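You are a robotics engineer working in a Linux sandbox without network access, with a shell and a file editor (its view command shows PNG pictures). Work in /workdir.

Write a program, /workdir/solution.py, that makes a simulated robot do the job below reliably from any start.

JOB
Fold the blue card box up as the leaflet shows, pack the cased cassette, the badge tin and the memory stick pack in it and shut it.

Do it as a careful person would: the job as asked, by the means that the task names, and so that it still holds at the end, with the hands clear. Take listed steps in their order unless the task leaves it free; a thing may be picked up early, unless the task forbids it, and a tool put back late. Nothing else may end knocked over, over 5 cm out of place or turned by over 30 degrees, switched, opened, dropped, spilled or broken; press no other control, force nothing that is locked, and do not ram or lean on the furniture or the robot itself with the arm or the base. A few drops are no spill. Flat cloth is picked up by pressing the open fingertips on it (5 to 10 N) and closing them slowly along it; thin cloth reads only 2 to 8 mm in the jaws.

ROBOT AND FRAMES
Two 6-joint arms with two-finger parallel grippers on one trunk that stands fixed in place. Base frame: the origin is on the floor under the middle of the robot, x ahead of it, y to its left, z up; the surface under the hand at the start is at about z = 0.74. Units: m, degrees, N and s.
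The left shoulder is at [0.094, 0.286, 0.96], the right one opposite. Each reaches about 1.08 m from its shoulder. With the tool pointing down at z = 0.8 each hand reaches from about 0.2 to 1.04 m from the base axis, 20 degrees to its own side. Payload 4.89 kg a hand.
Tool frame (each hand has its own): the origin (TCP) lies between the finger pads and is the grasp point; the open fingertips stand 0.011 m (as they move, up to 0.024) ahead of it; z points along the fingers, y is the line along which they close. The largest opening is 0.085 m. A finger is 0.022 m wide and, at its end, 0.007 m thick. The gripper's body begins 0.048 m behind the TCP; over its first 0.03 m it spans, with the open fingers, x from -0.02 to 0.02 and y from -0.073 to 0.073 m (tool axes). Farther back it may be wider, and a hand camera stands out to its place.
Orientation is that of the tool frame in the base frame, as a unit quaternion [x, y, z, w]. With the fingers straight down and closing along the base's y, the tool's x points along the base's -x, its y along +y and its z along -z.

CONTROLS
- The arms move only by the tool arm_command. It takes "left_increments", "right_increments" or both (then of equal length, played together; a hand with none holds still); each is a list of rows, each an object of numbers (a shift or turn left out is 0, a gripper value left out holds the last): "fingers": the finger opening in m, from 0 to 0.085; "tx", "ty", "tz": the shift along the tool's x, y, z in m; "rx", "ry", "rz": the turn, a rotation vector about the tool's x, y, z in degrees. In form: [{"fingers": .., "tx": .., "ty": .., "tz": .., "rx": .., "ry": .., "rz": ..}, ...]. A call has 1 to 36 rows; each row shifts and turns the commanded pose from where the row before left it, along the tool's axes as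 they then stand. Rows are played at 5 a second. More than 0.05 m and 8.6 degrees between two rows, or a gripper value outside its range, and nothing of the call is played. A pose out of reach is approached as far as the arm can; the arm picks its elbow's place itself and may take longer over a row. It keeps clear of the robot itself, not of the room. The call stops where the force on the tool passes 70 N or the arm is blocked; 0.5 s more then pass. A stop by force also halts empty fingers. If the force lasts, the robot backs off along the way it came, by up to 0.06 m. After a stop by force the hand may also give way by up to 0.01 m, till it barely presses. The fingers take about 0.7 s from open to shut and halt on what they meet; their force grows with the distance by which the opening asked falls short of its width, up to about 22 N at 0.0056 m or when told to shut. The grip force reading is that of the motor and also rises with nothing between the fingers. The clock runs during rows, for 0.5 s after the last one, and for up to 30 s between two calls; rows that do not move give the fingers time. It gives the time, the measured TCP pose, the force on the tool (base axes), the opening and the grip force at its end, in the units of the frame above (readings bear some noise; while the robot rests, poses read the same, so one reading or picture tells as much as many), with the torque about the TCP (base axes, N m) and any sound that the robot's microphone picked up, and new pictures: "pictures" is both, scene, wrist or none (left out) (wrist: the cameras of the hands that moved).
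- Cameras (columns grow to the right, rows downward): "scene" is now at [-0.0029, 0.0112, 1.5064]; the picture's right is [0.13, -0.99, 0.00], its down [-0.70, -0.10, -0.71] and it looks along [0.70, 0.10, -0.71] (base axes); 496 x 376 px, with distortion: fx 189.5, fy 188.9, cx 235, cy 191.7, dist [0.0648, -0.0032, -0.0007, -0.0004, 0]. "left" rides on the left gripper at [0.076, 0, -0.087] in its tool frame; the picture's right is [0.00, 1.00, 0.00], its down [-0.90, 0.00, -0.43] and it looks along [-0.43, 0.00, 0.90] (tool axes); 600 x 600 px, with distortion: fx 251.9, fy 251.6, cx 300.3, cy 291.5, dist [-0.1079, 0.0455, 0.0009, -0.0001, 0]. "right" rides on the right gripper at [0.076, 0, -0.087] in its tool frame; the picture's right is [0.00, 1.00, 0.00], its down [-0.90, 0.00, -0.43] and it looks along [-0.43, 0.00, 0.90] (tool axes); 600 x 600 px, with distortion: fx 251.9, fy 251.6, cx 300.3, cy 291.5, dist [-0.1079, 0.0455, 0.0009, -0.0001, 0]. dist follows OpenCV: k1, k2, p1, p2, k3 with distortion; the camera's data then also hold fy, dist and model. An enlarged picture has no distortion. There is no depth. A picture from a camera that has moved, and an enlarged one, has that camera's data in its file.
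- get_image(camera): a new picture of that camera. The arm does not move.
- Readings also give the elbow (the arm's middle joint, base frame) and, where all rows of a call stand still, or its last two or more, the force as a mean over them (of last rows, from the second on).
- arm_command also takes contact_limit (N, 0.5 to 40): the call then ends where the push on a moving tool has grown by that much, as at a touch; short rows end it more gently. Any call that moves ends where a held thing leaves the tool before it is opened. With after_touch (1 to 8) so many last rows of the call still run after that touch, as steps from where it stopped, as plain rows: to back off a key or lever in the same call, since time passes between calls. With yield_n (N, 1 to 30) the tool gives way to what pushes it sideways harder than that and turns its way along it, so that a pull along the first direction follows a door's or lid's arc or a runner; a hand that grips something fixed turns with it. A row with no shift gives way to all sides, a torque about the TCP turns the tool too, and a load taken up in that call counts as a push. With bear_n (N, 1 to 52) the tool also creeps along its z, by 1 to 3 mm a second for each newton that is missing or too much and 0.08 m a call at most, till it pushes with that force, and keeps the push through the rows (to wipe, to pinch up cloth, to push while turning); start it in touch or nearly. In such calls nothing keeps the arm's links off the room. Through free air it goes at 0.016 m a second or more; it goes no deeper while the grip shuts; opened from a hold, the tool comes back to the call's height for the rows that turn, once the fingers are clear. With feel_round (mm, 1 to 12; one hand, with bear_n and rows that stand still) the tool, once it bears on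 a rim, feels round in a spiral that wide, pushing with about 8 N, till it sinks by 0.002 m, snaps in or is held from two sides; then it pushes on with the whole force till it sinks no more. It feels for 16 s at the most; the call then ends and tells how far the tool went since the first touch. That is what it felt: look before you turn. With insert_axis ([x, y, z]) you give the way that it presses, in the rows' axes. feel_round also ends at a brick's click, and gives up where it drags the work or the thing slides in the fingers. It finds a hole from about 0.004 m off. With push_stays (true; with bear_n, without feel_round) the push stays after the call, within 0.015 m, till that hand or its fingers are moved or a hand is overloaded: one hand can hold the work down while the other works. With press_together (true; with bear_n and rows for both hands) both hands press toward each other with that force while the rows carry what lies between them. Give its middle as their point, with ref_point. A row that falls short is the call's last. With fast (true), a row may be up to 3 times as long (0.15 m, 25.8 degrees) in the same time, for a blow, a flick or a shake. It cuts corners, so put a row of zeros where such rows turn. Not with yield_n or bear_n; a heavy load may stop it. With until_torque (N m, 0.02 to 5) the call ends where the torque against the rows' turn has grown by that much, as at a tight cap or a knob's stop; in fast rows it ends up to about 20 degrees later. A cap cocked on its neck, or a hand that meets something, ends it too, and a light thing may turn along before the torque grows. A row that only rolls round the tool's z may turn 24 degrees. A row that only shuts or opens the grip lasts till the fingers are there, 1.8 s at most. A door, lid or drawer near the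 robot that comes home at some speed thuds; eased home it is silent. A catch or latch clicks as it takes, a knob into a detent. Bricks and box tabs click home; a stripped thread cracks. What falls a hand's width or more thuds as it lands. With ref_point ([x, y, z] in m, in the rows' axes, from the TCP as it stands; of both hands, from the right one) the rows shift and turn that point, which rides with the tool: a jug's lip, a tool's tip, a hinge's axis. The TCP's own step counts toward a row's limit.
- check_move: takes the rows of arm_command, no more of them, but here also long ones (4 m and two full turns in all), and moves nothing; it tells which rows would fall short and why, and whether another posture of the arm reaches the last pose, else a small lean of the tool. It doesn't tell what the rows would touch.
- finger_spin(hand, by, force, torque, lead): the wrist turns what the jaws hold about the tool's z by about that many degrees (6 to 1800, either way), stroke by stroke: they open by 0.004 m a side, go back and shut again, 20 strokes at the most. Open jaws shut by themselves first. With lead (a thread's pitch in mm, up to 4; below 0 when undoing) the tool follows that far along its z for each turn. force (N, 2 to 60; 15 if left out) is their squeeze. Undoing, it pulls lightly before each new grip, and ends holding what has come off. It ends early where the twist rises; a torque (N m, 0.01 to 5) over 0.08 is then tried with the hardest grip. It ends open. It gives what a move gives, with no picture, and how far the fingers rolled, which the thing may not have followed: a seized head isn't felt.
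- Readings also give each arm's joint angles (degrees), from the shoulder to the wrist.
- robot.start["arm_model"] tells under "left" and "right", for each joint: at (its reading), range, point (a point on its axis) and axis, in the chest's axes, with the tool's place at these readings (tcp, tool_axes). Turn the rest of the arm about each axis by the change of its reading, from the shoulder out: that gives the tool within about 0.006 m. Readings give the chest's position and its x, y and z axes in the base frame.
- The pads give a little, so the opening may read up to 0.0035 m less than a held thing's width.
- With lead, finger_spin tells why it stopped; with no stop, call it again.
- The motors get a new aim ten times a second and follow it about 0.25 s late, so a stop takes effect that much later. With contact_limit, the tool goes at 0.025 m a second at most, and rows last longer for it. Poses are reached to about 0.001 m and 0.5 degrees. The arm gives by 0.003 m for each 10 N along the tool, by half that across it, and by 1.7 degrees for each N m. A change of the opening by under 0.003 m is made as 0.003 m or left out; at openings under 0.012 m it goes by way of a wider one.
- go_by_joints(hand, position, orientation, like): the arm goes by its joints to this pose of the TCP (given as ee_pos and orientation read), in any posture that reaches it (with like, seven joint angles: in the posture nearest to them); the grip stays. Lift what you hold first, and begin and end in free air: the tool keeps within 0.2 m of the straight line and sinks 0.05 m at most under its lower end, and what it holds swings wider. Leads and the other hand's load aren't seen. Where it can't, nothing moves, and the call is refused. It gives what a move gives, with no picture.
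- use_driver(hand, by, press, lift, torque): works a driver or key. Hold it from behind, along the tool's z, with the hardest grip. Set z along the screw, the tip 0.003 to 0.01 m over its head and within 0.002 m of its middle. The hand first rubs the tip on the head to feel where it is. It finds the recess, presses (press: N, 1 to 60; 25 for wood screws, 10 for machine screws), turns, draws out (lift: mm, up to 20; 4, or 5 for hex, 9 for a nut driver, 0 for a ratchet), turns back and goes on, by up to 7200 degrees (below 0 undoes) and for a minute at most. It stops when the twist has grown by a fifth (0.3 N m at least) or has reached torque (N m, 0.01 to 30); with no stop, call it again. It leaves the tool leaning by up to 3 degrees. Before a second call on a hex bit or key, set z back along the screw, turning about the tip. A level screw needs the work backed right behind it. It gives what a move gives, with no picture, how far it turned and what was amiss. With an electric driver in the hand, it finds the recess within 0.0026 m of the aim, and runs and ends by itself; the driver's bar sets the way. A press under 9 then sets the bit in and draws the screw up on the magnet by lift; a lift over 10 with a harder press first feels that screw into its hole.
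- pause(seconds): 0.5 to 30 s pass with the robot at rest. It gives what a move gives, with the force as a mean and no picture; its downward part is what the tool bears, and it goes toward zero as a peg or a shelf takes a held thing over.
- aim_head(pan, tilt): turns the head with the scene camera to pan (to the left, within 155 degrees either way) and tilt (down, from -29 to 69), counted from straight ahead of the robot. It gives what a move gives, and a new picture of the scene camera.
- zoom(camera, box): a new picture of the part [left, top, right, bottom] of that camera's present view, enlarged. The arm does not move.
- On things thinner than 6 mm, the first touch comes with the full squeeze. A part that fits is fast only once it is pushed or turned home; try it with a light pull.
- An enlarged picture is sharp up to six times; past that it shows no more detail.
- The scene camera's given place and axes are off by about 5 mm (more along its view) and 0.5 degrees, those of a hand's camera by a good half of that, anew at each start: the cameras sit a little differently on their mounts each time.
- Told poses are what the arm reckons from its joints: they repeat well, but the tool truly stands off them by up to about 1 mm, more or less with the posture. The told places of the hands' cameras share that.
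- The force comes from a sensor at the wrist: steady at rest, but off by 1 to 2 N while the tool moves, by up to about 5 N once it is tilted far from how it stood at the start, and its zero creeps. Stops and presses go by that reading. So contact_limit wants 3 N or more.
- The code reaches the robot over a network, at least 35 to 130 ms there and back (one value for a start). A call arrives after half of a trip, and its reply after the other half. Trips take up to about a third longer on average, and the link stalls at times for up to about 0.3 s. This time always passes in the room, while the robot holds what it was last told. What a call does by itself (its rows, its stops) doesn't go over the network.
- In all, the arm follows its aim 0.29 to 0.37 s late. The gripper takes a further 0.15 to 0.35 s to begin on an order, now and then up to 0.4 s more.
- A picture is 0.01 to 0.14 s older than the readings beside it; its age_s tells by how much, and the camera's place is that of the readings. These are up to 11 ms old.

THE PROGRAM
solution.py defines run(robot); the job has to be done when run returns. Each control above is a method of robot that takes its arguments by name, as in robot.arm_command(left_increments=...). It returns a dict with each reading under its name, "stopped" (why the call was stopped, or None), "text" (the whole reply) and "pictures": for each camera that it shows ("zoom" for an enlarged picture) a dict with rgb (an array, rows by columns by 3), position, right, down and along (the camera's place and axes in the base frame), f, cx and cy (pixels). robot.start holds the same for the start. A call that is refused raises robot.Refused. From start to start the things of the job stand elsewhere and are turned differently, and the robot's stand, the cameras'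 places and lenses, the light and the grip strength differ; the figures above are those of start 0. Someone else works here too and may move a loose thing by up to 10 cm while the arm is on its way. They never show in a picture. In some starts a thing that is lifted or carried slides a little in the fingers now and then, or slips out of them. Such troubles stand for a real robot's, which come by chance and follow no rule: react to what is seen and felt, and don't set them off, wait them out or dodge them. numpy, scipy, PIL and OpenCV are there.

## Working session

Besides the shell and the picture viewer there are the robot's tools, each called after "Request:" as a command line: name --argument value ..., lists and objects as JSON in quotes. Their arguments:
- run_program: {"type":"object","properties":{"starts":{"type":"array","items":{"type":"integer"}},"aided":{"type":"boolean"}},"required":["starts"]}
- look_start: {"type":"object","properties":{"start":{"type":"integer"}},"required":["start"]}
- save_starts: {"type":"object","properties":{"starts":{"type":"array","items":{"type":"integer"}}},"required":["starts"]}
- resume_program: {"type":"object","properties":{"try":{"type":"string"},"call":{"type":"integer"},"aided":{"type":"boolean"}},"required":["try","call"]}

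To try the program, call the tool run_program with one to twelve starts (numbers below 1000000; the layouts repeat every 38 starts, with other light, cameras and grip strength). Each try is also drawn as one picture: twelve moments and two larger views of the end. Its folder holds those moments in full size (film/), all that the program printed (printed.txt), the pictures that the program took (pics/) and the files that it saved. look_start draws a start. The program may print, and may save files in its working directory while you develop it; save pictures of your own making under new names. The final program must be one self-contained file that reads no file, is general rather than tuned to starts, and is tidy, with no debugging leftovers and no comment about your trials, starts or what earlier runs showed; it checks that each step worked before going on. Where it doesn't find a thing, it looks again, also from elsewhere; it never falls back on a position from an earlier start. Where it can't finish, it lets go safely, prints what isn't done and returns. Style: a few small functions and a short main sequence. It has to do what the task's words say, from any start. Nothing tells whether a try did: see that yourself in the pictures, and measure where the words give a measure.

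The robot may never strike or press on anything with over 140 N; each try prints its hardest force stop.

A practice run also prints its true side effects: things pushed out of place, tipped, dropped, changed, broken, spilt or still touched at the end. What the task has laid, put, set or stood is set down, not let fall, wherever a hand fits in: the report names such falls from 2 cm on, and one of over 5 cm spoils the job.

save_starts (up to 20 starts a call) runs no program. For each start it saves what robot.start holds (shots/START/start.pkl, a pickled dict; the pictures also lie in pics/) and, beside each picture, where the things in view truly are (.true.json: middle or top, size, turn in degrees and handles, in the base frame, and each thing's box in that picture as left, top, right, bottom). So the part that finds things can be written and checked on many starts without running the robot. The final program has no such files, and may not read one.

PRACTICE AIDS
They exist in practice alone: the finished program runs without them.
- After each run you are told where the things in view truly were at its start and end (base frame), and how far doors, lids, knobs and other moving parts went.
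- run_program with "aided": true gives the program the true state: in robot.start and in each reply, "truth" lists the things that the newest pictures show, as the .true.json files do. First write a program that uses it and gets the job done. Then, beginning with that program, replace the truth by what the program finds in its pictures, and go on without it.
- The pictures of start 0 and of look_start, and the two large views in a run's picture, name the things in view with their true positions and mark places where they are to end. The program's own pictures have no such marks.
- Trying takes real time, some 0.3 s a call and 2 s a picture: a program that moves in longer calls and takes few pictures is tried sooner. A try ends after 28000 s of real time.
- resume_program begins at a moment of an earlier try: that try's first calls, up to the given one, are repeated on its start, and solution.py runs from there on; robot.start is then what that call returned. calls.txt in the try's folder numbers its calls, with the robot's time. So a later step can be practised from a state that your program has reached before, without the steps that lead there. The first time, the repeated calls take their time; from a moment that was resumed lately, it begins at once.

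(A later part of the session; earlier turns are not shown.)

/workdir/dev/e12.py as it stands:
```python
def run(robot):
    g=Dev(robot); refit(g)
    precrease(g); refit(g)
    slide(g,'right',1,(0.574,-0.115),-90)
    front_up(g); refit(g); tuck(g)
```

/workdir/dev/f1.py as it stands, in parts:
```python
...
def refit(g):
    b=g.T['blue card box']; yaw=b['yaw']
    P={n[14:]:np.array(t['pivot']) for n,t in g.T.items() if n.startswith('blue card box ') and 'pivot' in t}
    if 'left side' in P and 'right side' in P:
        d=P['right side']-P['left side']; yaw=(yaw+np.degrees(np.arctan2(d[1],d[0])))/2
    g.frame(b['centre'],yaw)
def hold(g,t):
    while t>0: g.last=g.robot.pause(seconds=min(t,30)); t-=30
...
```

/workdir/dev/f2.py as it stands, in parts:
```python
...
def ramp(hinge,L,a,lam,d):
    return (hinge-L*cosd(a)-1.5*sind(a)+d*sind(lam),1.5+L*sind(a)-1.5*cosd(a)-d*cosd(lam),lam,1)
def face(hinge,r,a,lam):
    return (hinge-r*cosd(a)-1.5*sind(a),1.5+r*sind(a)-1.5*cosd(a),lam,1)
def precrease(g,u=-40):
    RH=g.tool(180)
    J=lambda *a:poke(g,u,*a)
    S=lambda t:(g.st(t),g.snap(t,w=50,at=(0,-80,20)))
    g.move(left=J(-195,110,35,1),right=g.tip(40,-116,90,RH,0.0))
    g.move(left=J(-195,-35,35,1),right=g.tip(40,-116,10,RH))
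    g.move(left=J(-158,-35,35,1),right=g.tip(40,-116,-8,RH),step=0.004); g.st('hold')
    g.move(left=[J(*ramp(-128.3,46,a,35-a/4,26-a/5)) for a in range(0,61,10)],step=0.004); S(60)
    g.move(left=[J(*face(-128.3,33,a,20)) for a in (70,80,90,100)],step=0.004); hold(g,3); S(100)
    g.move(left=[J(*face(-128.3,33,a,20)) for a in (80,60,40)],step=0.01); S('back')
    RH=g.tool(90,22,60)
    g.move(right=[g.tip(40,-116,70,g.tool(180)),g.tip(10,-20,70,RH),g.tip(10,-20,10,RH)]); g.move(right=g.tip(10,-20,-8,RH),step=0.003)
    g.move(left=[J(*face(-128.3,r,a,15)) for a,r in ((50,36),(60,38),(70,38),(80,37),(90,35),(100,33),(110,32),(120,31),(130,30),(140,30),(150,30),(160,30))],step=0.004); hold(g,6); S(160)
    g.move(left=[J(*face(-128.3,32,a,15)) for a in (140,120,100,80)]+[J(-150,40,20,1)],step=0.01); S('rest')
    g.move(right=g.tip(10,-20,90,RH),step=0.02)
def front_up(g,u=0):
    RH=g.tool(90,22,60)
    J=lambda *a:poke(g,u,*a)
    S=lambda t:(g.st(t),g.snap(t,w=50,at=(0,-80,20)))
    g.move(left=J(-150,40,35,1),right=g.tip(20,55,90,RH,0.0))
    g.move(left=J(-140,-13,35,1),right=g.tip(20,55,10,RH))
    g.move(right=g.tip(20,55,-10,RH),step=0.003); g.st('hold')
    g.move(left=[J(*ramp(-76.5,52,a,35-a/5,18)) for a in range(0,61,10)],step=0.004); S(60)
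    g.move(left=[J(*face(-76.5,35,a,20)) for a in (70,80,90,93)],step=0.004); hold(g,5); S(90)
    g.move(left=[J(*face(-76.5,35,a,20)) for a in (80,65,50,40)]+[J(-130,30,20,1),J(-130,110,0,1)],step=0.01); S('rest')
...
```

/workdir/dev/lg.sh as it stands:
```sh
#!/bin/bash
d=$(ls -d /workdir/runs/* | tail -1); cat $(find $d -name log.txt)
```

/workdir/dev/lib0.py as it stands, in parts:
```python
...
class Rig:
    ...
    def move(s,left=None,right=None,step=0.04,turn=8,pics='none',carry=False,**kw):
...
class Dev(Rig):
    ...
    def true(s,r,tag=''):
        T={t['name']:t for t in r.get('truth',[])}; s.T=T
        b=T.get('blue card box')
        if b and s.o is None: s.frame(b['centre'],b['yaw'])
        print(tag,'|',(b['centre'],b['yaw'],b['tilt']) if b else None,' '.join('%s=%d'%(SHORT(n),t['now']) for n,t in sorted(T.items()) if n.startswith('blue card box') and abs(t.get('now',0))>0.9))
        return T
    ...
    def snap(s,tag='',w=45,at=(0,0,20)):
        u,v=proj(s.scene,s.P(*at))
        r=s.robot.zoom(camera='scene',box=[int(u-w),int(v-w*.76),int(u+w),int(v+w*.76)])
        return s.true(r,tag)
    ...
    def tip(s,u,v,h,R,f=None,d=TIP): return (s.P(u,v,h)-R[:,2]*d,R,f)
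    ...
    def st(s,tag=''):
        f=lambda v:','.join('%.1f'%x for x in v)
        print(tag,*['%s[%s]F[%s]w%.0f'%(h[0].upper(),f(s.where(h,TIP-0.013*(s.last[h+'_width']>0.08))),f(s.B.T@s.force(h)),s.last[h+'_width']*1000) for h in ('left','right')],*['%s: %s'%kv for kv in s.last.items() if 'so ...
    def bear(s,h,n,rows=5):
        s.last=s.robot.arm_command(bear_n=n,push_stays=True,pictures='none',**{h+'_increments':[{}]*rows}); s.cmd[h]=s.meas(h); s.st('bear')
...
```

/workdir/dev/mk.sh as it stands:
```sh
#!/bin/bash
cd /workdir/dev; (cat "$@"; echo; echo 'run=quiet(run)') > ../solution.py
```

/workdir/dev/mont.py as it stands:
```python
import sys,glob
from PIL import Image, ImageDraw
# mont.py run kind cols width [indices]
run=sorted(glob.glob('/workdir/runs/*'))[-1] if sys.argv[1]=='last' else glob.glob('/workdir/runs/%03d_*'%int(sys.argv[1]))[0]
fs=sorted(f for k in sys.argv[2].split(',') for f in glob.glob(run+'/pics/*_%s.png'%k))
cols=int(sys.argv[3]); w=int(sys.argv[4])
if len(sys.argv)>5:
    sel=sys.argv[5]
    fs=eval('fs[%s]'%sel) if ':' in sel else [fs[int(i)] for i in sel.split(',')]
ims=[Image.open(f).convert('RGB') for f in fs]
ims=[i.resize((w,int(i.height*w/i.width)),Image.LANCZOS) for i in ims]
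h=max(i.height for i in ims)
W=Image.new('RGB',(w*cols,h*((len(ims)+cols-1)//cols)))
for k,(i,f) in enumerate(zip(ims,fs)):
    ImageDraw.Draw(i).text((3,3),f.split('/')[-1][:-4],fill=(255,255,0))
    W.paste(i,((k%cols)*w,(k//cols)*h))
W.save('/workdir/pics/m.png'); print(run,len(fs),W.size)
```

```bash
cd /workdir; dev/lg.sh | sed -E 's/ [lr]be=[0-9]+//g' | cut -c1-170;  python3 dev/mont.py last zoom 6 250 -18:
```

```text
 | ([0.605, -0.116, 0.741], -90.0, 0) lfe=89 ls=86 rfe=89 rs=85
hold L[-41.4,-165.4,-37.0]F[-0.4,-1.1,0.2]w0 R[39.6,-115.6,2.5]F[3.1,-5.8,27.2]w0
60 L[-41.2,-156.5,26.3]F[0.8,-2.7,-3.0]w0 R[39.3,-114.5,2.7]F[2.7,-2.8,26.8]w0
60 | ([0.607, -0.117, 0.742], -90.0, 0) iw=56 lfe=89 ls=86 rfe=89 rs=85 wt=7
100 L[-41.4,-133.5,34.1]F[-3.5,-7.6,-0.7]w0 R[39.0,-111.9,2.5]F[0.9,4.0,23.9]w0
100 | ([0.61, -0.122, 0.742], -93.0, 0) iw=81 lfe=89 ls=86 rfe=89 rs=85 wt=5
back L[-40.8,-161.9,20.9]F[0.1,0.0,0.0]w0 R[39.1,-112.1,2.5]F[1.4,3.5,24.9]w0
back | ([0.61, -0.122, 0.742], -93.0, 0) iw=45 lfe=89 ls=86 rfe=89 rs=85
160 L[-41.4,-109.0,13.6]F[-0.3,-0.6,0.6]w0 R[9.6,-19.0,4.5]F[1.1,-7.7,30.6]w0
160 | ([0.611, -0.123, 0.741], -93.0, 0) iw=45 lfe=89 ls=86 rfe=89 rs=85
rest L[-41.1,-157.5,39.2]F[0.2,-0.1,0.1]w0 R[9.6,-18.9,4.7]F[1.1,-7.6,30.3]w0
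rest | ([0.611, -0.123, 0.741], -93.0, 0) iw=42 lfe=89 ls=86 rfe=89 rs=85
pinch L[-39.7,-165.3,38.6]F[0.2,0.4,-0.1]w0 R[96.0,-0.2,14.7]F[0.3,-0.1,0.3]w3
slid L[-40.6,-125.9,38.6]F[-0.4,-0.3,-0.1]w0 R[96.3,0.2,14.6]F[-0.5,-0.3,0.5]w3
slid | ([0.574, -0.115, 0.742], -90.0, 0) iw=42 lfe=89 ls=86 rfe=89 rs=86
hold L[-1.1,-147.9,-14.2]F[-0.3,0.2,2.1]w0 R[19.6,55.7,4.4]F[1.3,-8.3,35.2]w0
60 L[-0.9,-105.3,28.2]F[-0.9,-0.6,-0.2]w0 R[19.6,56.2,4.3]F[1.4,-7.2,34.9]w0
60 | ([0.588, -0.115, 0.741], -90.0, 0) iw=-5 lfe=89 ls=86 rfe=88 rs=85 wt=-1
90 L[-0.3,-84.9,36.5]F[-0.1,-0.9,-0.1]w0 R[19.8,56.5,4.2]F[1.2,-6.6,34.6]w0
90 | ([0.588, -0.115, 0.741], -90.0, 0) iw=-5 lfe=89 ls=86 rfe=88 rs=85 wt=-1
rest L[-0.2,-137.6,110.9]F[0.6,-0.0,0.1]w0 R[19.8,56.6,4.2]F[1.0,-6.5,35.0]w0
rest | ([0.588, -0.115, 0.741], -90.0, 0) iw=-5 lfe=89 ls=86 rfe=88 rs=85 wt=-1
upright L[-15.3,-44.0,44.5]F[-0.4,-0.5,-0.4]w70 R[19.7,42.8,4.2]F[1.2,-6.1,34.8]w0
upright | ([0.588, -0.115, 0.741], -90.0, 0) iw=-5 lfe=89 ls=86 rfe=88 rs=85 wt=-1
ready L[-15.2,-58.1,46.5]F[-0.4,-0.3,0.0]w44 R[19.7,42.8,4.2]F[1.0,-5.9,34.4]w0
ready | ([0.588, -0.115, 0.741], -90.0, 0) iw=-5 lfe=89 ls=86 rfe=88 rs=85 wt=-1
-20 L[-15.3,-59.4,32.3]F[-0.2,0.3,0.6]w41 R[19.7,42.9,4.2]F[0.9,-6.0,34.6]w0
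-20 | ([0.588, -0.115, 0.741], -90.0, 0) iw=-5 lfe=89 ls=86 rfe=88 rs=85 wt=-1
-40 L[-15.8,-62.8,26.0]F[0.1,-0.1,0.1]w32 R[19.7,42.9,4.2]F[0.9,-5.6,34.8]w0
-40 | ([0.588, -0.115, 0.741], -90.0, 0) iw=-5 lfe=89 ls=86 rfe=88 rs=85 wt=-1
-60 L[-15.1,-67.1,20.6]F[0.0,0.0,0.4]w23 R[19.7,43.0,4.2]F[0.8,-5.6,34.5]w0
-60 | ([0.588, -0.115, 0.741], -90.0, 0) iw=-5 lfe=89 ls=86 rfe=88 rs=85 wt=-1
-70 L[-15.3,-69.8,17.9]F[-0.2,0.2,0.4]w19 R[19.7,43.0,4.2]F[0.8,-5.5,34.2]w0
-70 | ([0.588, -0.115, 0.741], -90.0, 0) iw=-5 lfe=89 ls=86 rfe=88 rs=85 wt=-1
-80 L[-15.7,-72.4,16.0]F[0.4,-0.0,0.2]w14 R[19.7,43.0,4.2]F[0.9,-5.3,34.6]w0
-80 | ([0.588, -0.115, 0.741], -90.0, 0) iw=-5 lfe=89 ls=86 rfe=88 rs=85 wt=-1
shut L[-14.7,-74.7,13.4]F[0.0,0.4,-0.1]w0 R[19.8,43.2,4.5]F[1.0,-5.3,34.1]w0
shut | ([0.588, -0.115, 0.741], -90.0, 0) iw=-5 lfe=89 ls=86 rfe=88 rs=85 wt=-1
open L[-15.1,-71.6,13.2]F[0.2,-0.0,0.0]w30 R[19.8,43.2,4.5]F[0.9,-5.2,34.6]w0
open | ([0.588, -0.115, 0.741], -90.0, 0) iw=-5 lfe=89 ls=86 rfe=88 rs=85 wt=-1
/workdir/runs/022_start17 18 (1500, 567)
```

```bash
cd /workdir/dev; python3 - <<'EOF'
s=open('f2.py').read()
s=s.replace("right=g.tip(40,-116,-8,RH),step=0.004)","right=g.tip(40,-116,-14,RH),step=0.004)")
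s=s.replace("for a in (70,80,90,100)],step=0.004); hold(g,3); S(100)","for a in (70,80,90,94)],step=0.004); hold(g,3); S(94)")
s=s.replace("for a in (80,60,40)],step=0.01); S('back')","for a in (80,60)]+[J(*ramp(-128.3,46,35,20,20))],step=0.01); S('back'); refit(g)")
s=s.replace("[J(*face(-128.3,r,a,15)) for a,r in ((50,36),(60,38),(70,38),(80,37),(90,35),(100,33),(110,32),(120,31),(130,30),(140,30),(150,30),(160,30))]","[J(*ramp(-128.3,46,a,15,16)) for a in (45,55,65,75)]+[J(*face(-128.3,r,a,15)) for a,r in ((85,30),(95,28),(105,27),(120,27),(130,28),(140,29),(150,30),(160,30))]")
s=s.replace("face(-128.3,32,a,15)) for a in (140,120,100,80)]+[J(-150,40,20,1)]","face(-128.3,30,a,15)) for a in (140,120,100,80)]+[J(-175,30,20,1)]")
s=s.replace("g.move(left=J(-150,40,35,1),right=g.tip(20,55,90,RH,0.0))","g.move(left=J(-150,30,35,1),right=g.tip(20,55,90,RH,0.0))")
s=s.replace("S=lambda t:(g.st(t),g.snap(t,w=50,at=(0,-80,20)))","S=lambda t:g.both(t,w=50,at=(0,-80,20))")
open('f2.py','w').write(s)
s=open('lib0.py').read()
s=s.replace("    def bear(s,h,n","""    def both(s,tag,**k):
        import sys,io
        o=sys.stdout; sys.stdout=b=io.StringIO(); s.st(tag); s.snap('',**k); sys.stdout=o; print(b.getvalue().replace('\\n',' '))
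    def bear(s,h,n""")
s=s.replace("""(b['centre'],b['yaw'],b['tilt']) if b else None,""","""'%d,%d,%d,%d'%(b['centre'][0]*1000,b['centre'][1]*1000,b['yaw'],b['tilt']) if b else None,""")
s=s.replace("f=lambda v:','.join('%.1f'%x for x in v)","f=lambda v:','.join('%.0f'%x for x in v)")
open('lib0.py','w').write(s)
EOF
./mk.sh lib0.py f1.py f2.py e12.py
```

```text
(no output)
```

Request:
resume_program --try "018_start17" --call 79 --aided true

```text
start 17: the program ran to its end; ended at 285 s after 59 calls; force stops 0; side effects: set box is still touched; set box inner is still touched; picture: runs/023_start17/film.png
truly, at the start (base frame, m): blue card box middle [0.678, -0.099, 0.741], turned -88.0 degrees; cased cassette middle [0.809, 0.136, 0.775], turned 17.0 degrees; blue card box inside top [0.68, -0.099, 0.743], turned -88.0 degrees; badge tin middle [0.535, 0.109, 0.749], turned 157.0 degrees; memory stick pack middle [0.674, 0.143, 0.748], turned -160.0 degrees; blue card box right front ear middle [0.579, -0.221, 0.741], turned to -0.0 degrees (shut 90.0, open 0.0); cover nut middle [0.704, 0.44, 0.855], turned -90.0 degrees; tape echo mix knob middle [0.65, 0.356, 0.778], turned to 135.0 degrees (shut 0.0, open 270.0); blue card box wall top middle [0.553, -0.103, 0.741], turned to -0.0 degrees (shut 90.0, open 0.0); blue card box front wall middle [0.579, -0.102, 0.741], turned to -0.0 degrees (shut 90.0, open 0.0); blue card box inner wall middle [0.527, -0.103, 0.741], turned to 0.0 degrees (shut 90.0, open 0.0); head cover middle [0.704, 0.44, 0.827], turned -90.0 degrees; blue card box right side middle [0.681, -0.218, 0.741], turned to 0.0 degrees (shut 90.0, open 0.0); tape echo repeat knob middle [0.65, 0.398, 0.778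], turned to 135.0 degrees (shut 0.0, open 270.0); tape echo time knob middle [0.65, 0.44, 0.778], turned to 135.0 degrees (shut 0.0, open 270.0); blue card box left front ear middle [0.573, 0.017, 0.741], turned to -0.0 degrees (shut 90.0, open 0.0)
truly, at the end (base frame, m): blue card box middle [0.577, -0.114, 0.741], turned -90.0 degrees; cased cassette middle [0.809, 0.136, 0.775], turned 17.0 degrees; blue card box inside top [0.579, -0.114, 0.743], turned -90.0 degrees; badge tin middle [0.535, 0.109, 0.749], turned 157.0 degrees; memory stick pack middle [0.674, 0.143, 0.748], turned -160.0 degrees; blue card box inner wall middle [0.513, -0.113, 0.771], turned to 120.2 degrees (shut 90.0, open 0.0); blue card box front wall middle [0.501, -0.113, 0.764], turned to 89.2 degrees (shut 90.0, open 0.0); blue card box wall top middle [0.502, -0.113, 0.789], turned to 38.5 degrees (shut 90.0, open 0.0); blue card box right back ear middle [0.652, -0.186, 0.764], turned to 85.2 degrees (shut 90.0, open 0.0); blue card box back wall middle [0.677, -0.115, 0.741], turned to 0.3 degrees (shut 90.0, open 0.0); blue card box left front ear middle [0.505, -0.045, 0.764], turned to 89.5 degrees (shut 90.0, open 0.0); blue card box right front ear middle [0.503, -0.182, 0.764], turned to 89.5 degrees (shut 90.0, open 0.0); blue card box left back ear middle [0.651, -0.043, 0.764], turned to 89.6 degrees (shut 90.0, open 0.0); blue card box right side middle [0.577, -0.211, 0.764], turned to 89.0 degrees (shut 90.0, open 0.0); blue card box left side middle [0.578, -0.017, 0.764], turned to 89.1 degrees (shut 90.0, open 0.0); blue card box lid middle [0.771, -0.116, 0.742], turned to -0.1 degrees (shut 90.0, open 0.0)
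truly, parts that move: blue card box right front ear turns from 90 (shut) to 0 (open) degrees: -0 at the start, -0 to 90 on the way, 89.5 at the end; tape echo mix knob turns from 0 (shut) to 270 (open) degrees: 135 at the start, 135 to 135 on the way, 135 at the end; blue card box wall top turns from 90 (shut) to 0 (open) degrees: -0 at the start, -0 to 54.9 on the way, 38.5 at the end; blue card box front wall turns from 90 (shut) to 0 (open) degrees: -0 at the start, -0.3 to 90.7 on the way, 89.2 at the end; blue card box inner wall turns from 90 (shut) to 0 (open) degrees: 0 at the start, 0 to 142.4 on the way, 120.2 at the end; blue card box right side turns from 90 (shut) to 0 (open) degrees: 0 at the start, 0 to 90 on the way, 89 at the end; tape echo repeat knob turns from 0 (shut) to 270 (open) degrees: 135 at the start, 135 to 135 on the way, 135 at the end; tape echo time knob turns from 0 (shut) to 270 (open) degrees: 135 at the start, 135 to 135 on the way, 135 at the end
```

```bash
cd /workdir; dev/lg.sh | sed -E 's/ [lr]be=[0-9]+//g' | cut -c1-190
```

```text
 | 605,-116,-90,0 lfe=89 ls=86 rfe=89 rs=85
hold L[-41,-166,-37]F[-1,-1,0]w0 R[39,-115,2]F[4,-10,43]w0
60 L[-41,-156,27]F[1,-3,-3]w0 R[39,-115,3]F[4,-8,43]w0  | 606,-116,-90,0 iw=59 lfe=89 ls=86 rfe=89 rs=85 wt=5 
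94 L[-41,-136,34]F[-3,-7,-1]w0 R[39,-113,3]F[3,-3,41]w0  | 608,-118,-91,0 iw=82 lfe=89 ls=86 rfe=89 rs=85 wt=5 
back L[-41,-168,7]F[-0,-0,0]w0 R[39,-113,3]F[4,-4,40]w0  | 608,-118,-91,0 iw=45 lfe=89 ls=86 rfe=89 rs=85 wt=1 
160 L[-41,-109,15]F[0,-3,3]w0 R[9,-19,4]F[1,-7,30]w0  | 609,-118,-91,0 iw=142 lfe=89 ls=86 rfe=89 rs=85 wt=8 
rest L[-41,-182,30]F[0,-0,-0]w0 R[9,-19,4]F[1,-6,30]w0  | 609,-118,-91,0 fw=1 iw=83 lfe=89 ls=86 rfe=89 rs=85 wt=1 
pinch L[-41,-183,29]F[-0,-0,-0]w0 R[96,1,14]F[-1,-1,1]w3
slid L[-41,-147,29]F[0,-0,0]w0 R[96,-0,14]F[0,0,0]w3
slid | 574,-114,-90,0 iw=83 lfe=89 ls=86 rfe=89 rs=86 wt=1
hold L[-1,-146,-15]F[-1,-0,0]w0 R[19,56,4]F[1,-8,35]w0
60 L[-1,-105,28]F[-0,-3,-2]w0 R[19,58,4]F[0,-1,33]w0  | 576,-114,-90,0 fw=62 iw=83 lfe=89 ls=86 rfe=89 rs=86 
90 L[-1,-84,36]F[0,-2,-1]w0 R[19,58,5]F[-0,-1,33]w0  | 576,-114,-90,0 fw=90 iw=83 lfe=89 ls=86 rfe=89 rs=86 
rest L[-1,-138,112]F[0,-0,-0]w0 R[19,58,4]F[0,-2,34]w0  | 576,-114,-90,0 fw=50 iw=83 lfe=89 ls=86 rfe=89 rs=86 
upright L[-16,-44,45]F[-0,-2,-2]w71 R[19,56,4]F[-0,-2,34]w0  | 576,-114,-90,0 fw=85 iw=83 lfe=89 ls=86 rfe=89 rs=86 
ready L[-16,-57,47]F[0,-1,0]w45 R[19,57,4]F[-1,-1,33]w0  | 577,-114,-91,0 fw=86 iw=85 lfe=89 ls=86 rfe=89 rs=85 wt=1 
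-20 L[-15,-59,34]F[0,-2,2]w42 R[19,57,5]F[-0,-1,33]w0  | 577,-114,-91,0 fw=84 iw=105 lfe=89 ls=86 rfe=89 rs=85 wt=3 
   stopped: stopped in row 7 (left hand): the held thing left the tool; the commanded pose is now the measured o
-40 L[-15,-61,25]F[-1,-0,3]w32 R[19,58,4]F[-3,2,36]w0  | 578,-114,-91,0 fw=87 iw=124 lfe=89 ls=86 rfe=89 rs=86 wt=5 
   stopped: stopped in row 7 (left hand): the held thing left the tool; the commanded pose is now the measured o
-60 L[-15,-64,21]F[0,3,5]w24 R[19,58,4]F[-3,-1,36]w0  | 578,-114,-91,0 fw=90 iw=134 lfe=89 ls=88 rfe=89 rs=88 wt=11 
-70 L[-15,-66,20]F[-1,5,7]w21 R[19,58,4]F[-3,-2,36]w0  | 578,-114,-91,0 fw=90 iw=133 lfe=89 ls=88 rfe=89 rs=88 wt=19 
-80 L[-15,-69,17]F[-1,5,5]w16 R[19,58,4]F[-3,-2,36]w0  | 578,-114,-91,0 fw=90 iw=128 lfe=89 ls=88 rfe=89 rs=88 wt=35 
shut L[-15,-72,14]F[0,6,2]w10 R[19,58,4]F[-3,-2,37]w0  | 577,-114,-90,0 fw=90 iw=123 lfe=90 ls=89 rfe=90 rs=89 wt=54 
open L[-15,-70,12]F[1,2,2]w31 R[19,58,4]F[-3,-2,36]w0  | 577,-114,-90,0 fw=89 iw=120 lfe=89 ls=89 rfe=89 rs=89 wt=38 
```

```bash
cd /workdir; ls; ls dev; cat dev/lib0.py; cat dev/f1.py; cat dev/f2.py
```

```text
dev
pics
runs
shots
solution.py
start0
summ.py
e1.py
e10.py
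e11.py
e12.py
e2.py
e3.py
e4.py
e5.py
e6.py
e7.py
e8.py
e9.py
f1.py
f2.py
lg.sh
lib0.py
mk.sh
mont.py
vis0.py
import numpy as np, pickle, json
import cv2
from scipy.spatial.transform import Rotation as Rot
np.set_printoptions(precision=4, suppress=True, linewidth=200)
def rv(axis, deg):
    a=np.array(axis,float); return Rot.from_rotvec(a/np.linalg.norm(a)*np.radians(deg)).as_matrix()
DOWN=np.diag([-1.,1,-1])
X,Y,Z=np.eye(3)
class Rig:
    def __init__(s, robot):
        s.robot=robot; s.last=robot.start
        s.cmd={h:s.meas(h) for h in ('left','right')}
    def meas(s,h):
        return np.array(s.last[h+'_ee_pos'],float), Rot.from_quat(s.last[h+'_orientation']).as_matrix()
    def force(s,h): return np.array(s.last[h+'_wrist_force'])
    def move(s,left=None,right=None,step=0.04,turn=8,pics='none',carry=False,**kw):
        W={h:[w] if isinstance(w,tuple) else list(w) for h,w in (('left',left),('right',right)) if w is not None}
        m=max(len(w) for w in W.values()); T={h:[] for h in W}; at=dict(s.cmd)
        for i in range(m):
            to={}
            for h,w in W.items():
                x=tuple(w[i]) if i<len(w) else (); x+=(None,)*(3-len(x))
                to[h]=(at[h][0] if x[0] is None else np.array(x[0],float),at[h][1] if x[1] is None else x[1],x[2])
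            rot={h:Rot.from_matrix(at[h][1].T@to[h][1]).as_rotvec() for h in W}
            n=int(np.ceil(max(max(np.linalg.norm(to[h][0]-at[h][0])/step,np.degrees(np.linalg.norm(rot[h]))/turn,0.5) for h in W)-1e-6))
            for h in W:
                T[h]+=[(at[h][0]+(to[h][0]-at[h][0])*k/n,at[h][1]@Rot.from_rotvec(rot[h]*k/n).as_matrix(),to[h][2]) for k in range(1,n+1)]
                at[h]=to[h][:2]
        N=len(T[h])
        for a in range(0,N,36):
            rows={}
            for h in W:
                p,R=s.cmd[h]; rows[h+'_increments']=[]
                for q,Q,f in T[h][a:a+36]:
                    row=dict(zip(('tx','ty','tz','rx','ry','rz'),map(float,[*(R.T@(q-p)),*Rot.from_matrix(R.T@Q).as_rotvec(degrees=True)])))
                    if f is not None: row['fingers']=float(f)
                    rows[h+'_increments'].append(row); p,R=q,Q
            s.last=s.robot.arm_command(pictures=pics if a+36>=N else 'none',**rows,**kw)
            txt=s.last['stopped']
            if txt:
                print('   stopped:',txt[:100]); was=dict(s.cmd)
                k=a+int(txt.split('row ')[1].split()[0].strip(':'))-1
                for h in s.cmd:
                    mm=s.meas(h)
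                    if "row's line" in txt and h in W:
                        p,R=T[h][k-1][:2] if k>a else s.cmd[h]; d=T[h][k][0]-p
                        if d@d>1e-12: p=p+d*((mm[0]-p)@d)/(d@d)
                        mm=(p,R)
                    s.cmd[h]=mm
                if 'held thing left' in txt and not carry:
                    return s.move(**{h:T[h][k:] if h in W else was[h] for h in s.cmd},pics=pics,**kw)
                return s.last
            for h in W: s.cmd[h]=T[h][a:a+36][-1][:2]
        return s.last
    def show(s,tag=''):
        for h in ('left','right'):
            p,R=s.meas(h)
            print(tag,h[0],'t',s.last['time_s'],'p',p,'err',(p-s.cmd[h][0])*1000,'ang %.1f'%np.degrees(Rot.from_matrix(R.T@s.cmd[h][1]).magnitude()),'F',s.force(h),'w',s.last[h+'_width'],'q',s.last[h+'_joint angles'])
TIP=0.024
def proj(c,P):
    d=np.array(P)-np.array(c['position'])
    z=d@np.array(c['along']); x=d@np.array(c['right'])/z; y=d@np.array(c['down'])/z
    if c.get('dist') is not None:
        k1,k2,p1,p2,k3=c['dist']; r=x*x+y*y; g=1+r*(k1+r*(k2+r*k3))
        x,y=x*g+2*p1*x*y+p2*(r+2*x*x), y*g+p1*(r+2*y*y)+2*p2*x*y
    return np.stack([c['f']*x+c['cx'],c.get('fy',c['f'])*y+c['cy']],-1)
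SHORT=lambda n:''.join(w[0] for w in n[14:].split()) if len(n[14:].split())>1 else n[14:]
class Dev(Rig):
    def __init__(s,robot):
        Rig.__init__(s,robot); s.scene=robot.get_image(camera='scene')['pictures']['scene']; s.o=None
        s.true(robot.start)
    def true(s,r,tag=''):
        T={t['name']:t for t in r.get('truth',[])}; s.T=T
        b=T.get('blue card box')
        if b and s.o is None: s.frame(b['centre'],b['yaw'])
        print(tag,'|','%d,%d,%d,%d'%(b['centre'][0]*1000,b['centre'][1]*1000,b['yaw'],b['tilt']) if b else None,' '.join('%s=%d'%(SHORT(n),t['now']) for n,t in sorted(T.items()) if n.startswith('blue card box') and abs(t.get('now',0))>0.9))
        return T
    def frame(s,c,yaw):
        s.o=np.array([c[0],c[1],0.74]); s.B=rv(Z,yaw)
    def snap(s,tag='',w=45,at=(0,0,20)):
        u,v=proj(s.scene,s.P(*at))
        r=s.robot.zoom(camera='scene',box=[int(u-w),int(v-w*.76),int(u+w),int(v+w*.76)])
        return s.true(r,tag)
    def P(s,u,v,h): return s.o+s.B@np.array([u,v,h])/1000
    def tool(s,spin=0,lean=0,toward=0):
        """spin: turn about vertical (0: camera on the -v side); lean: hand's back leans toward azimuth 'toward' (0=+u)"""
        ax=rv(Z,toward)@Y
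        return s.B@rv(ax,lean)@rv(Z,spin+90)@DOWN
    def tip(s,u,v,h,R,f=None,d=TIP): return (s.P(u,v,h)-R[:,2]*d,R,f)
    def where(s,h,d=TIP):
        p,R=s.meas(h); return s.B.T@(p+R[:,2]*d-s.o)*1000
    def st(s,tag=''):
        f=lambda v:','.join('%.0f'%x for x in v)
        print(tag,*['%s[%s]F[%s]w%.0f'%(h[0].upper(),f(s.where(h,TIP-0.013*(s.last[h+'_width']>0.08))),f(s.B.T@s.force(h)),s.last[h+'_width']*1000) for h in ('left','right')],*['%s: %s'%kv for kv in s.last.items() if 'sound' in kv[0] or 'hear' in kv[0]],*[l for l in s.last['text'].split('\n') if 'sound' in l or 'hear' in l or 'click' in l])
    def both(s,tag,**k):
        import sys,io
        o=sys.stdout; sys.stdout=b=io.StringIO(); s.st(tag); s.snap('',**k); sys.stdout=o; print(b.getvalue().replace('\n',' '))
    def bear(s,h,n,rows=5):
        s.last=s.robot.arm_command(bear_n=n,push_stays=True,pictures='none',**{h+'_increments':[{}]*rows}); s.cmd[h]=s.meas(h); s.st('bear')
    def ang(s,name):
        t=s.T.get('blue card box '+name); return t['now'] if t else None

def quiet(fn):
    def run(robot):
        import sys,io
        o=sys.stdout; sys.stdout=open('log.txt','w')
        try: fn(robot)
        except Exception:
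            import traceback; traceback.print_exc(file=sys.stdout); traceback.print_exc(file=o)
        finally:
            sys.stdout.close(); sys.stdout=o
    return run
cosd=lambda a:np.cos(np.radians(a)); sind=lambda a:np.sin(np.radians(a))
HAND={1:'right',-1:'left'}
OPEN=0.011
def refit(g):
    b=g.T['blue card box']; yaw=b['yaw']
    P={n[14:]:np.array(t['pivot']) for n,t in g.T.items() if n.startswith('blue card box ') and 'pivot' in t}
    if 'left side' in P and 'right side' in P:
        d=P['right side']-P['left side']; yaw=(yaw+np.degrees(np.arctan2(d[1],d[0])))/2
    g.frame(b['centre'],yaw)
def hold(g,t):
    while t>0: g.last=g.robot.pause(seconds=min(t,30)); t-=30
def drag(g,c,yaw,at=(0,30)):
    R=g.tool(0)
    g.move(right=g.tip(*at,90,R,0.085,OPEN)); g.move(right=g.tip(*at,8,R,None,OPEN)); g.move(right=g.tip(*at,-2,R,None,OPEN),step=0.003); g.st('press')
    g.frame(c,yaw); R=g.tool(0)
    g.move(right=g.tip(*at,-2,R,None,OPEN),step=0.012,turn=4); g.st('dragged')
    g.move(right=g.tip(*at,90,R,None,OPEN)); g.move(right=g.tip(160,0,120,g.tool(90),None,OPEN)); g.snap('dragged',w=60); refit(g)
def fold_side(g,s,over=139,wait=30):
    W,H=HAND[s],HAND[-s]
    mv=lambda w=None,h=None,**k:g.move(**{W:w,H:h},**k)
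    out=0 if s>0 else 180
    RH=g.tool(-90*s,20,out+180); RW=g.tool(90*s)
    mv(g.tip(s*163,0,90,RW,0),g.tip(-s*35,0,90,RH,0.085,0.011))
    mv(g.tip(s*163,0,4,RW,0),g.tip(-s*35,0,10,RH,0.085,0.011))
    mv(g.tip(s*163,0,0,RW),g.tip(-s*35,0,-12,RH,0.085,0.011),step=0.003); g.st('hold')
    F=21;u=152-F/2.7
    mv(g.tip(s*u,0,0,RW),step=0.003)
    f=s*(g.B.T@g.force(W))[0]; u+=(f-F)/2.7
    mv(g.tip(s*u,0,0,RW),step=0.003); g.st('push %d'%F)
    e=s*g.where(W)[0]; pre=e-u; L=45
    mv([g.tip(s*(e-L+(L-pre)*cosd(a)),0,(L-pre)*sind(a),RW) for a in range(3,58,3)]); g.st('lifted')
    mv([g.tip(s*(e-L+(L+3)*cosd(50)),0,(L)*sind(50),RW),g.tip(s*160,0,33,RW)],step=0.005)
    hu=e-10.3-45
    R2=g.tool(90*s,15,out)
    corner=lambda u,z:g.tip(s*(u+10.6),0,z-2.8,R2)
    mv([corner(147,7.5)],step=0.01)
    path=[corner(hu+45*cosd(a)+1.5*sind(a)-10*sind(15),1.5+45*sind(a)-1.5*cosd(a)-10*cosd(15)) for a in range(22,76,6)]
    arc=lambda a:corner(hu+35*cosd(a)+1.5*sind(a),1.5+35*sind(a)-1.5*cosd(a))
    mv(path+[arc(a) for a in np.linspace(78,over,10)]); g.st('over'); g.snap('over',w=40)
    hold(g,wait); g.st('held'); g.snap('held',w=40)
    mv([arc(a) for a in np.linspace(over,70,8)])
    mv(corner(130,90)); mv(None,g.tip(-s*35,0,10,RH,0.085,0.011),step=0.005); mv(None,g.tip(-s*35,0,90,RH,0.085,0.011))
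    g.snap('free',w=40); refit(g)
def fold_ears(g,s,over=160,wait=5):
    W,H=HAND[s],HAND[-s]
    mv=lambda w=None,h=None,**k:g.move(**{W:w,H:h},**k)
    out=0 if s>0 else 180
    RH=g.tool(-90*s,20,out+180); RW=g.tool(90*s,5,out)
    mv(g.tip(s*130,-110,90,RW,0),g.tip(-s*40,0,90,RH,0.085,0.011))
    mv(None,g.tip(-s*40,0,10,RH,0.085,0.011))
    mv(None,g.tip(-s*40,0,-5,RH,0.085,0.011),step=0.003); g.st('hold')
    for e in (-1,1):
        def arc(a,z=20):
            d=np.array([-sind(a),cosd(a)]); n=np.array([cosd(a),sind(a)])
            c=np.array([99,73.5])+34*d+1.5*n+np.array([10.5*np.clip(n[0]*3,-1,1),11*np.clip(n[1]*3,-1,1)])
            return g.tip(s*c[0],e*c[1],z,RW)
        mv([arc(-35,70),arc(-35)])
        mv([arc(a) for a in np.linspace(-35,over,22)]); hold(g,wait)
        mv([arc(a) for a in np.linspace(over,65,8)]+[arc(65,70)])
    g.snap('ears',w=40)
    mv([g.tip(s*122,0,70,RW),g.tip(s*122,0,30,RW)]); mv(g.tip(s*106,0,30,RW),step=0.004); g.st('nudge'); g.snap('nudge',w=40); mv(g.tip(s*122,0,30,RW),step=0.005)
    mv(g.tip(s*130,0,90,RW),g.tip(-s*35,0,90,RH,0.085,0.011))
    g.snap('free',w=40); refit(g)
def tipd(w): return (24-56.9+np.sqrt(57.15**2-(w/2-5.5)**2))/1000
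def slide(g,h,s,c,yaw,v=0):
    R=g.tool(0); mv=lambda w,**k:g.move(**{h:w},**k)
    mv(g.tip(s*101,v,100,R,0.04)); mv(g.tip(s*101,v,14,R,0.04)); mv([g.tip(s*99,v,14,R,0.02),g.tip(s*96.5,v,14,R,0.0),g.tip(s*96.5,v,14,R,0.0)]); g.st('pinch')
    g.frame(c,yaw); R=g.tool(0)
    mv(g.tip(s*96.5,v,14,R),step=0.015,turn=5); g.st('slid')
    mv([g.tip(s*96.5,v,14,R,0.045)]*2); mv(g.tip(s*96.5,v,110,R)); g.snap('slid',w=60); refit(g)

def poke(g,u,v,z,lam,c,spin=-90):
    """closed fingers leaning lam toward -v, with the tip's corner c (+1 far, -1 near) at (u,v,z)"""
    R=g.tool(spin,lam,270)
    return g.tip(u,v-6.5*c*cosd(lam),z-6.5*c*sind(lam),R,0.0)


def ramp(hinge,L,a,lam,d):
    return (hinge-L*cosd(a)-1.5*sind(a)+d*sind(lam),1.5+L*sind(a)-1.5*cosd(a)-d*cosd(lam),lam,1)
def face(hinge,r,a,lam):
    return (hinge-r*cosd(a)-1.5*sind(a),1.5+r*sind(a)-1.5*cosd(a),lam,1)
def precrease(g,u=-40):
    RH=g.tool(180)
    J=lambda *a:poke(g,u,*a)
    S=lambda t:g.both(t,w=50,at=(0,-80,20))
    g.move(left=J(-195,110,35,1),right=g.tip(40,-116,90,RH,0.0))
    g.move(left=J(-195,-35,35,1),right=g.tip(40,-116,10,RH))
    g.move(left=J(-158,-35,35,1),right=g.tip(40,-116,-14,RH),step=0.004); g.st('hold')
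    g.move(left=[J(*ramp(-128.3,46,a,35-a/4,26-a/5)) for a in range(0,61,10)],step=0.004); S(60)
    g.move(left=[J(*face(-128.3,33,a,20)) for a in (70,80,90,94)],step=0.004); hold(g,3); S(94)
    g.move(left=[J(*face(-128.3,33,a,20)) for a in (80,60)]+[J(*ramp(-128.3,46,35,20,20))],step=0.01); S('back'); refit(g)
    RH=g.tool(90,22,60)
    g.move(right=[g.tip(40,-116,70,g.tool(180)),g.tip(10,-20,70,RH),g.tip(10,-20,10,RH)]); g.move(right=g.tip(10,-20,-8,RH),step=0.003)
    g.move(left=[J(*ramp(-128.3,46,a,15,16)) for a in (45,55,65,75)]+[J(*face(-128.3,r,a,15)) for a,r in ((85,30),(95,28),(105,27),(120,27),(130,28),(140,29),(150,30),(160,30))],step=0.004); hold(g,6); S(160)
    g.move(left=[J(*face(-128.3,30,a,15)) for a in (140,120,100,80)]+[J(-175,30,20,1)],step=0.01); S('rest')
    g.move(right=g.tip(10,-20,90,RH),step=0.02)
def front_up(g,u=0):
    RH=g.tool(90,22,60)
    J=lambda *a:poke(g,u,*a)
    S=lambda t:g.both(t,w=50,at=(0,-80,20))
    g.move(left=J(-150,30,35,1),right=g.tip(20,55,90,RH,0.0))
    g.move(left=J(-140,-13,35,1),right=g.tip(20,55,10,RH))
    g.move(right=g.tip(20,55,-10,RH),step=0.003); g.st('hold')
    g.move(left=[J(*ramp(-76.5,52,a,35-a/5,18)) for a in range(0,61,10)],step=0.004); S(60)
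    g.move(left=[J(*face(-76.5,35,a,20)) for a in (70,80,90,93)],step=0.004); hold(g,5); S(90)
    g.move(left=[J(*face(-76.5,35,a,20)) for a in (80,65,50,40)]+[J(-130,30,20,1),J(-130,110,0,1)],step=0.01); S('rest')
def jaws(g,u,v,z,w,lam=0):
    """open jaws, the near pad's tip at (v,z)"""
    return g.tip(u,v+w/2*cosd(lam),z+w/2*sind(lam),g.tool(-90,lam,270),w/1000,tipd(w))
def tuck(g,u=-15):
    S=lambda t:g.both(t,w=50,at=(0,-80,20))
    J=lambda *a:jaws(g,u,*a)
    g.move(left=J(-125,90,80,25)); g.move(left=J(-120,25,80,25),step=0.02); g.move(left=J(-100,25,80,25),step=0.005)
    g.move(left=J(-77.5,36,70,25),step=0.005); S('upright')
    g.move(left=[J(-77.5,38,55,25),J(-77.5,38,44,25)],step=0.003); S('ready')
    def at(b):
        lam=np.interp(b,[-75,-20],[0,25]); hv,hz=np.interp(b,[-90,-50],[-70.5,-75]),np.interp(b,[-90,-50],[49,52.5])
        v,z=hv+37*cosd(b)-1.5*sind(b),hz+37*sind(b)+1.5*cosd(b); w=(v+77.5)/cosd(lam)
        return J(-77.5,z-w*sind(lam),w,lam)
    b0=0
    for b in (-20,-40,-60,-70,-80):
        g.move(left=[at(x) for x in np.arange(b0,b-1,-5)]+[at(b)]*2,step=0.003,turn=3); S(b); b0=b
    g.move(left=[at(-90)[:2]+(0.0,)]*4,step=0.002); S('shut')
    g.move(left=[J(-85,12,30)]*3); S('open')
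```

```bash
cd /workdir; cat dev/e11.py; cat dev/e12.py; cat dev/mk.sh dev/lg.sh; tail -70 runs/023_start17/calls.txt | cut -c1-200
```

```text
def run(robot):
    g=Dev(robot)
    fold_side(g,1,over=151,wait=12)
    g.move(left=([0.6,0.25,0.95],DOWN))
    slide(g,'right',1,(0.604,-0.115),-90)
    fold_side(g,-1,over=151,wait=12); fold_ears(g,1,wait=5); fold_ears(g,-1,wait=5)
def run(robot):
    g=Dev(robot); refit(g)
    precrease(g); refit(g)
    slide(g,'right',1,(0.574,-0.115),-90)
    front_up(g); refit(g); tuck(g)
#!/bin/bash
cd /workdir/dev; (cat "$@"; echo; echo 'run=quiet(run)') > ../solution.py
#!/bin/bash
d=$(ls -d /workdir/runs/* | tail -1); cat $(find $d -name log.txt)
69 161.6 s arm_command
70 166.7 s arm_command
71 172.2 s pause
72 174.9 s arm_command
73 174.9 s zoom
74 176.4 s arm_command
75 177.9 s arm_command
76 177.9 s zoom
77 179.4 s arm_command
78 180.8 s arm_command
79 180.8 s zoom
80 180.9 s get_image
81 184.0 s arm_command
82 186.3 s arm_command
83 188.9 s arm_command
84 194.0 s arm_command
85 194.0 s zoom
86 196.3 s arm_command
87 199.9 s pause
88 199.9 s zoom
89 201.8 s arm_command
90 201.8 s zoom
91 205.9 s arm_command
92 207.8 s arm_command
93 214.2 s arm_command
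94 220.8 s pause
95 220.8 s zoom
96 224.9 s arm_command
97 225.0 s zoom
98 226.7 s arm_command
99 229.7 s arm_command
100 231.0 s arm_command
101 232.2 s arm_command
102 233.5 s arm_command
103 235.2 s arm_command
104 236.4 s arm_command
105 236.5 s zoom
106 239.6 s arm_command
107 240.6 s arm_command
108 242.7 s arm_command
109 248.1 s arm_command
110 248.2 s zoom
111 250.4 s arm_command
112 256.0 s pause
113 256.0 s zoom
114 259.9 s arm_command
115 259.9 s zoom
116 261.4 s arm_command
117 262.9 s arm_command
118 264.3 s arm_command
119 266.0 s arm_command
120 266.0 s zoom
121 267.7 s arm_command
122 267.8 s zoom
123 270.2 s arm_command
124 270.3 s zoom
125 272.7 s arm_command
126 273.6 s arm_command
127 273.6 s zoom
128 275.8 s arm_command
129 276.7 s arm_command
130 276.7 s zoom
131 278.4 s arm_command
132 278.4 s zoom
133 280.8 s arm_command
134 280.9 s zoom
135 283.2 s arm_command
136 283.2 s zoom
137 284.5 s arm_command
138 284.5 s zoom
```

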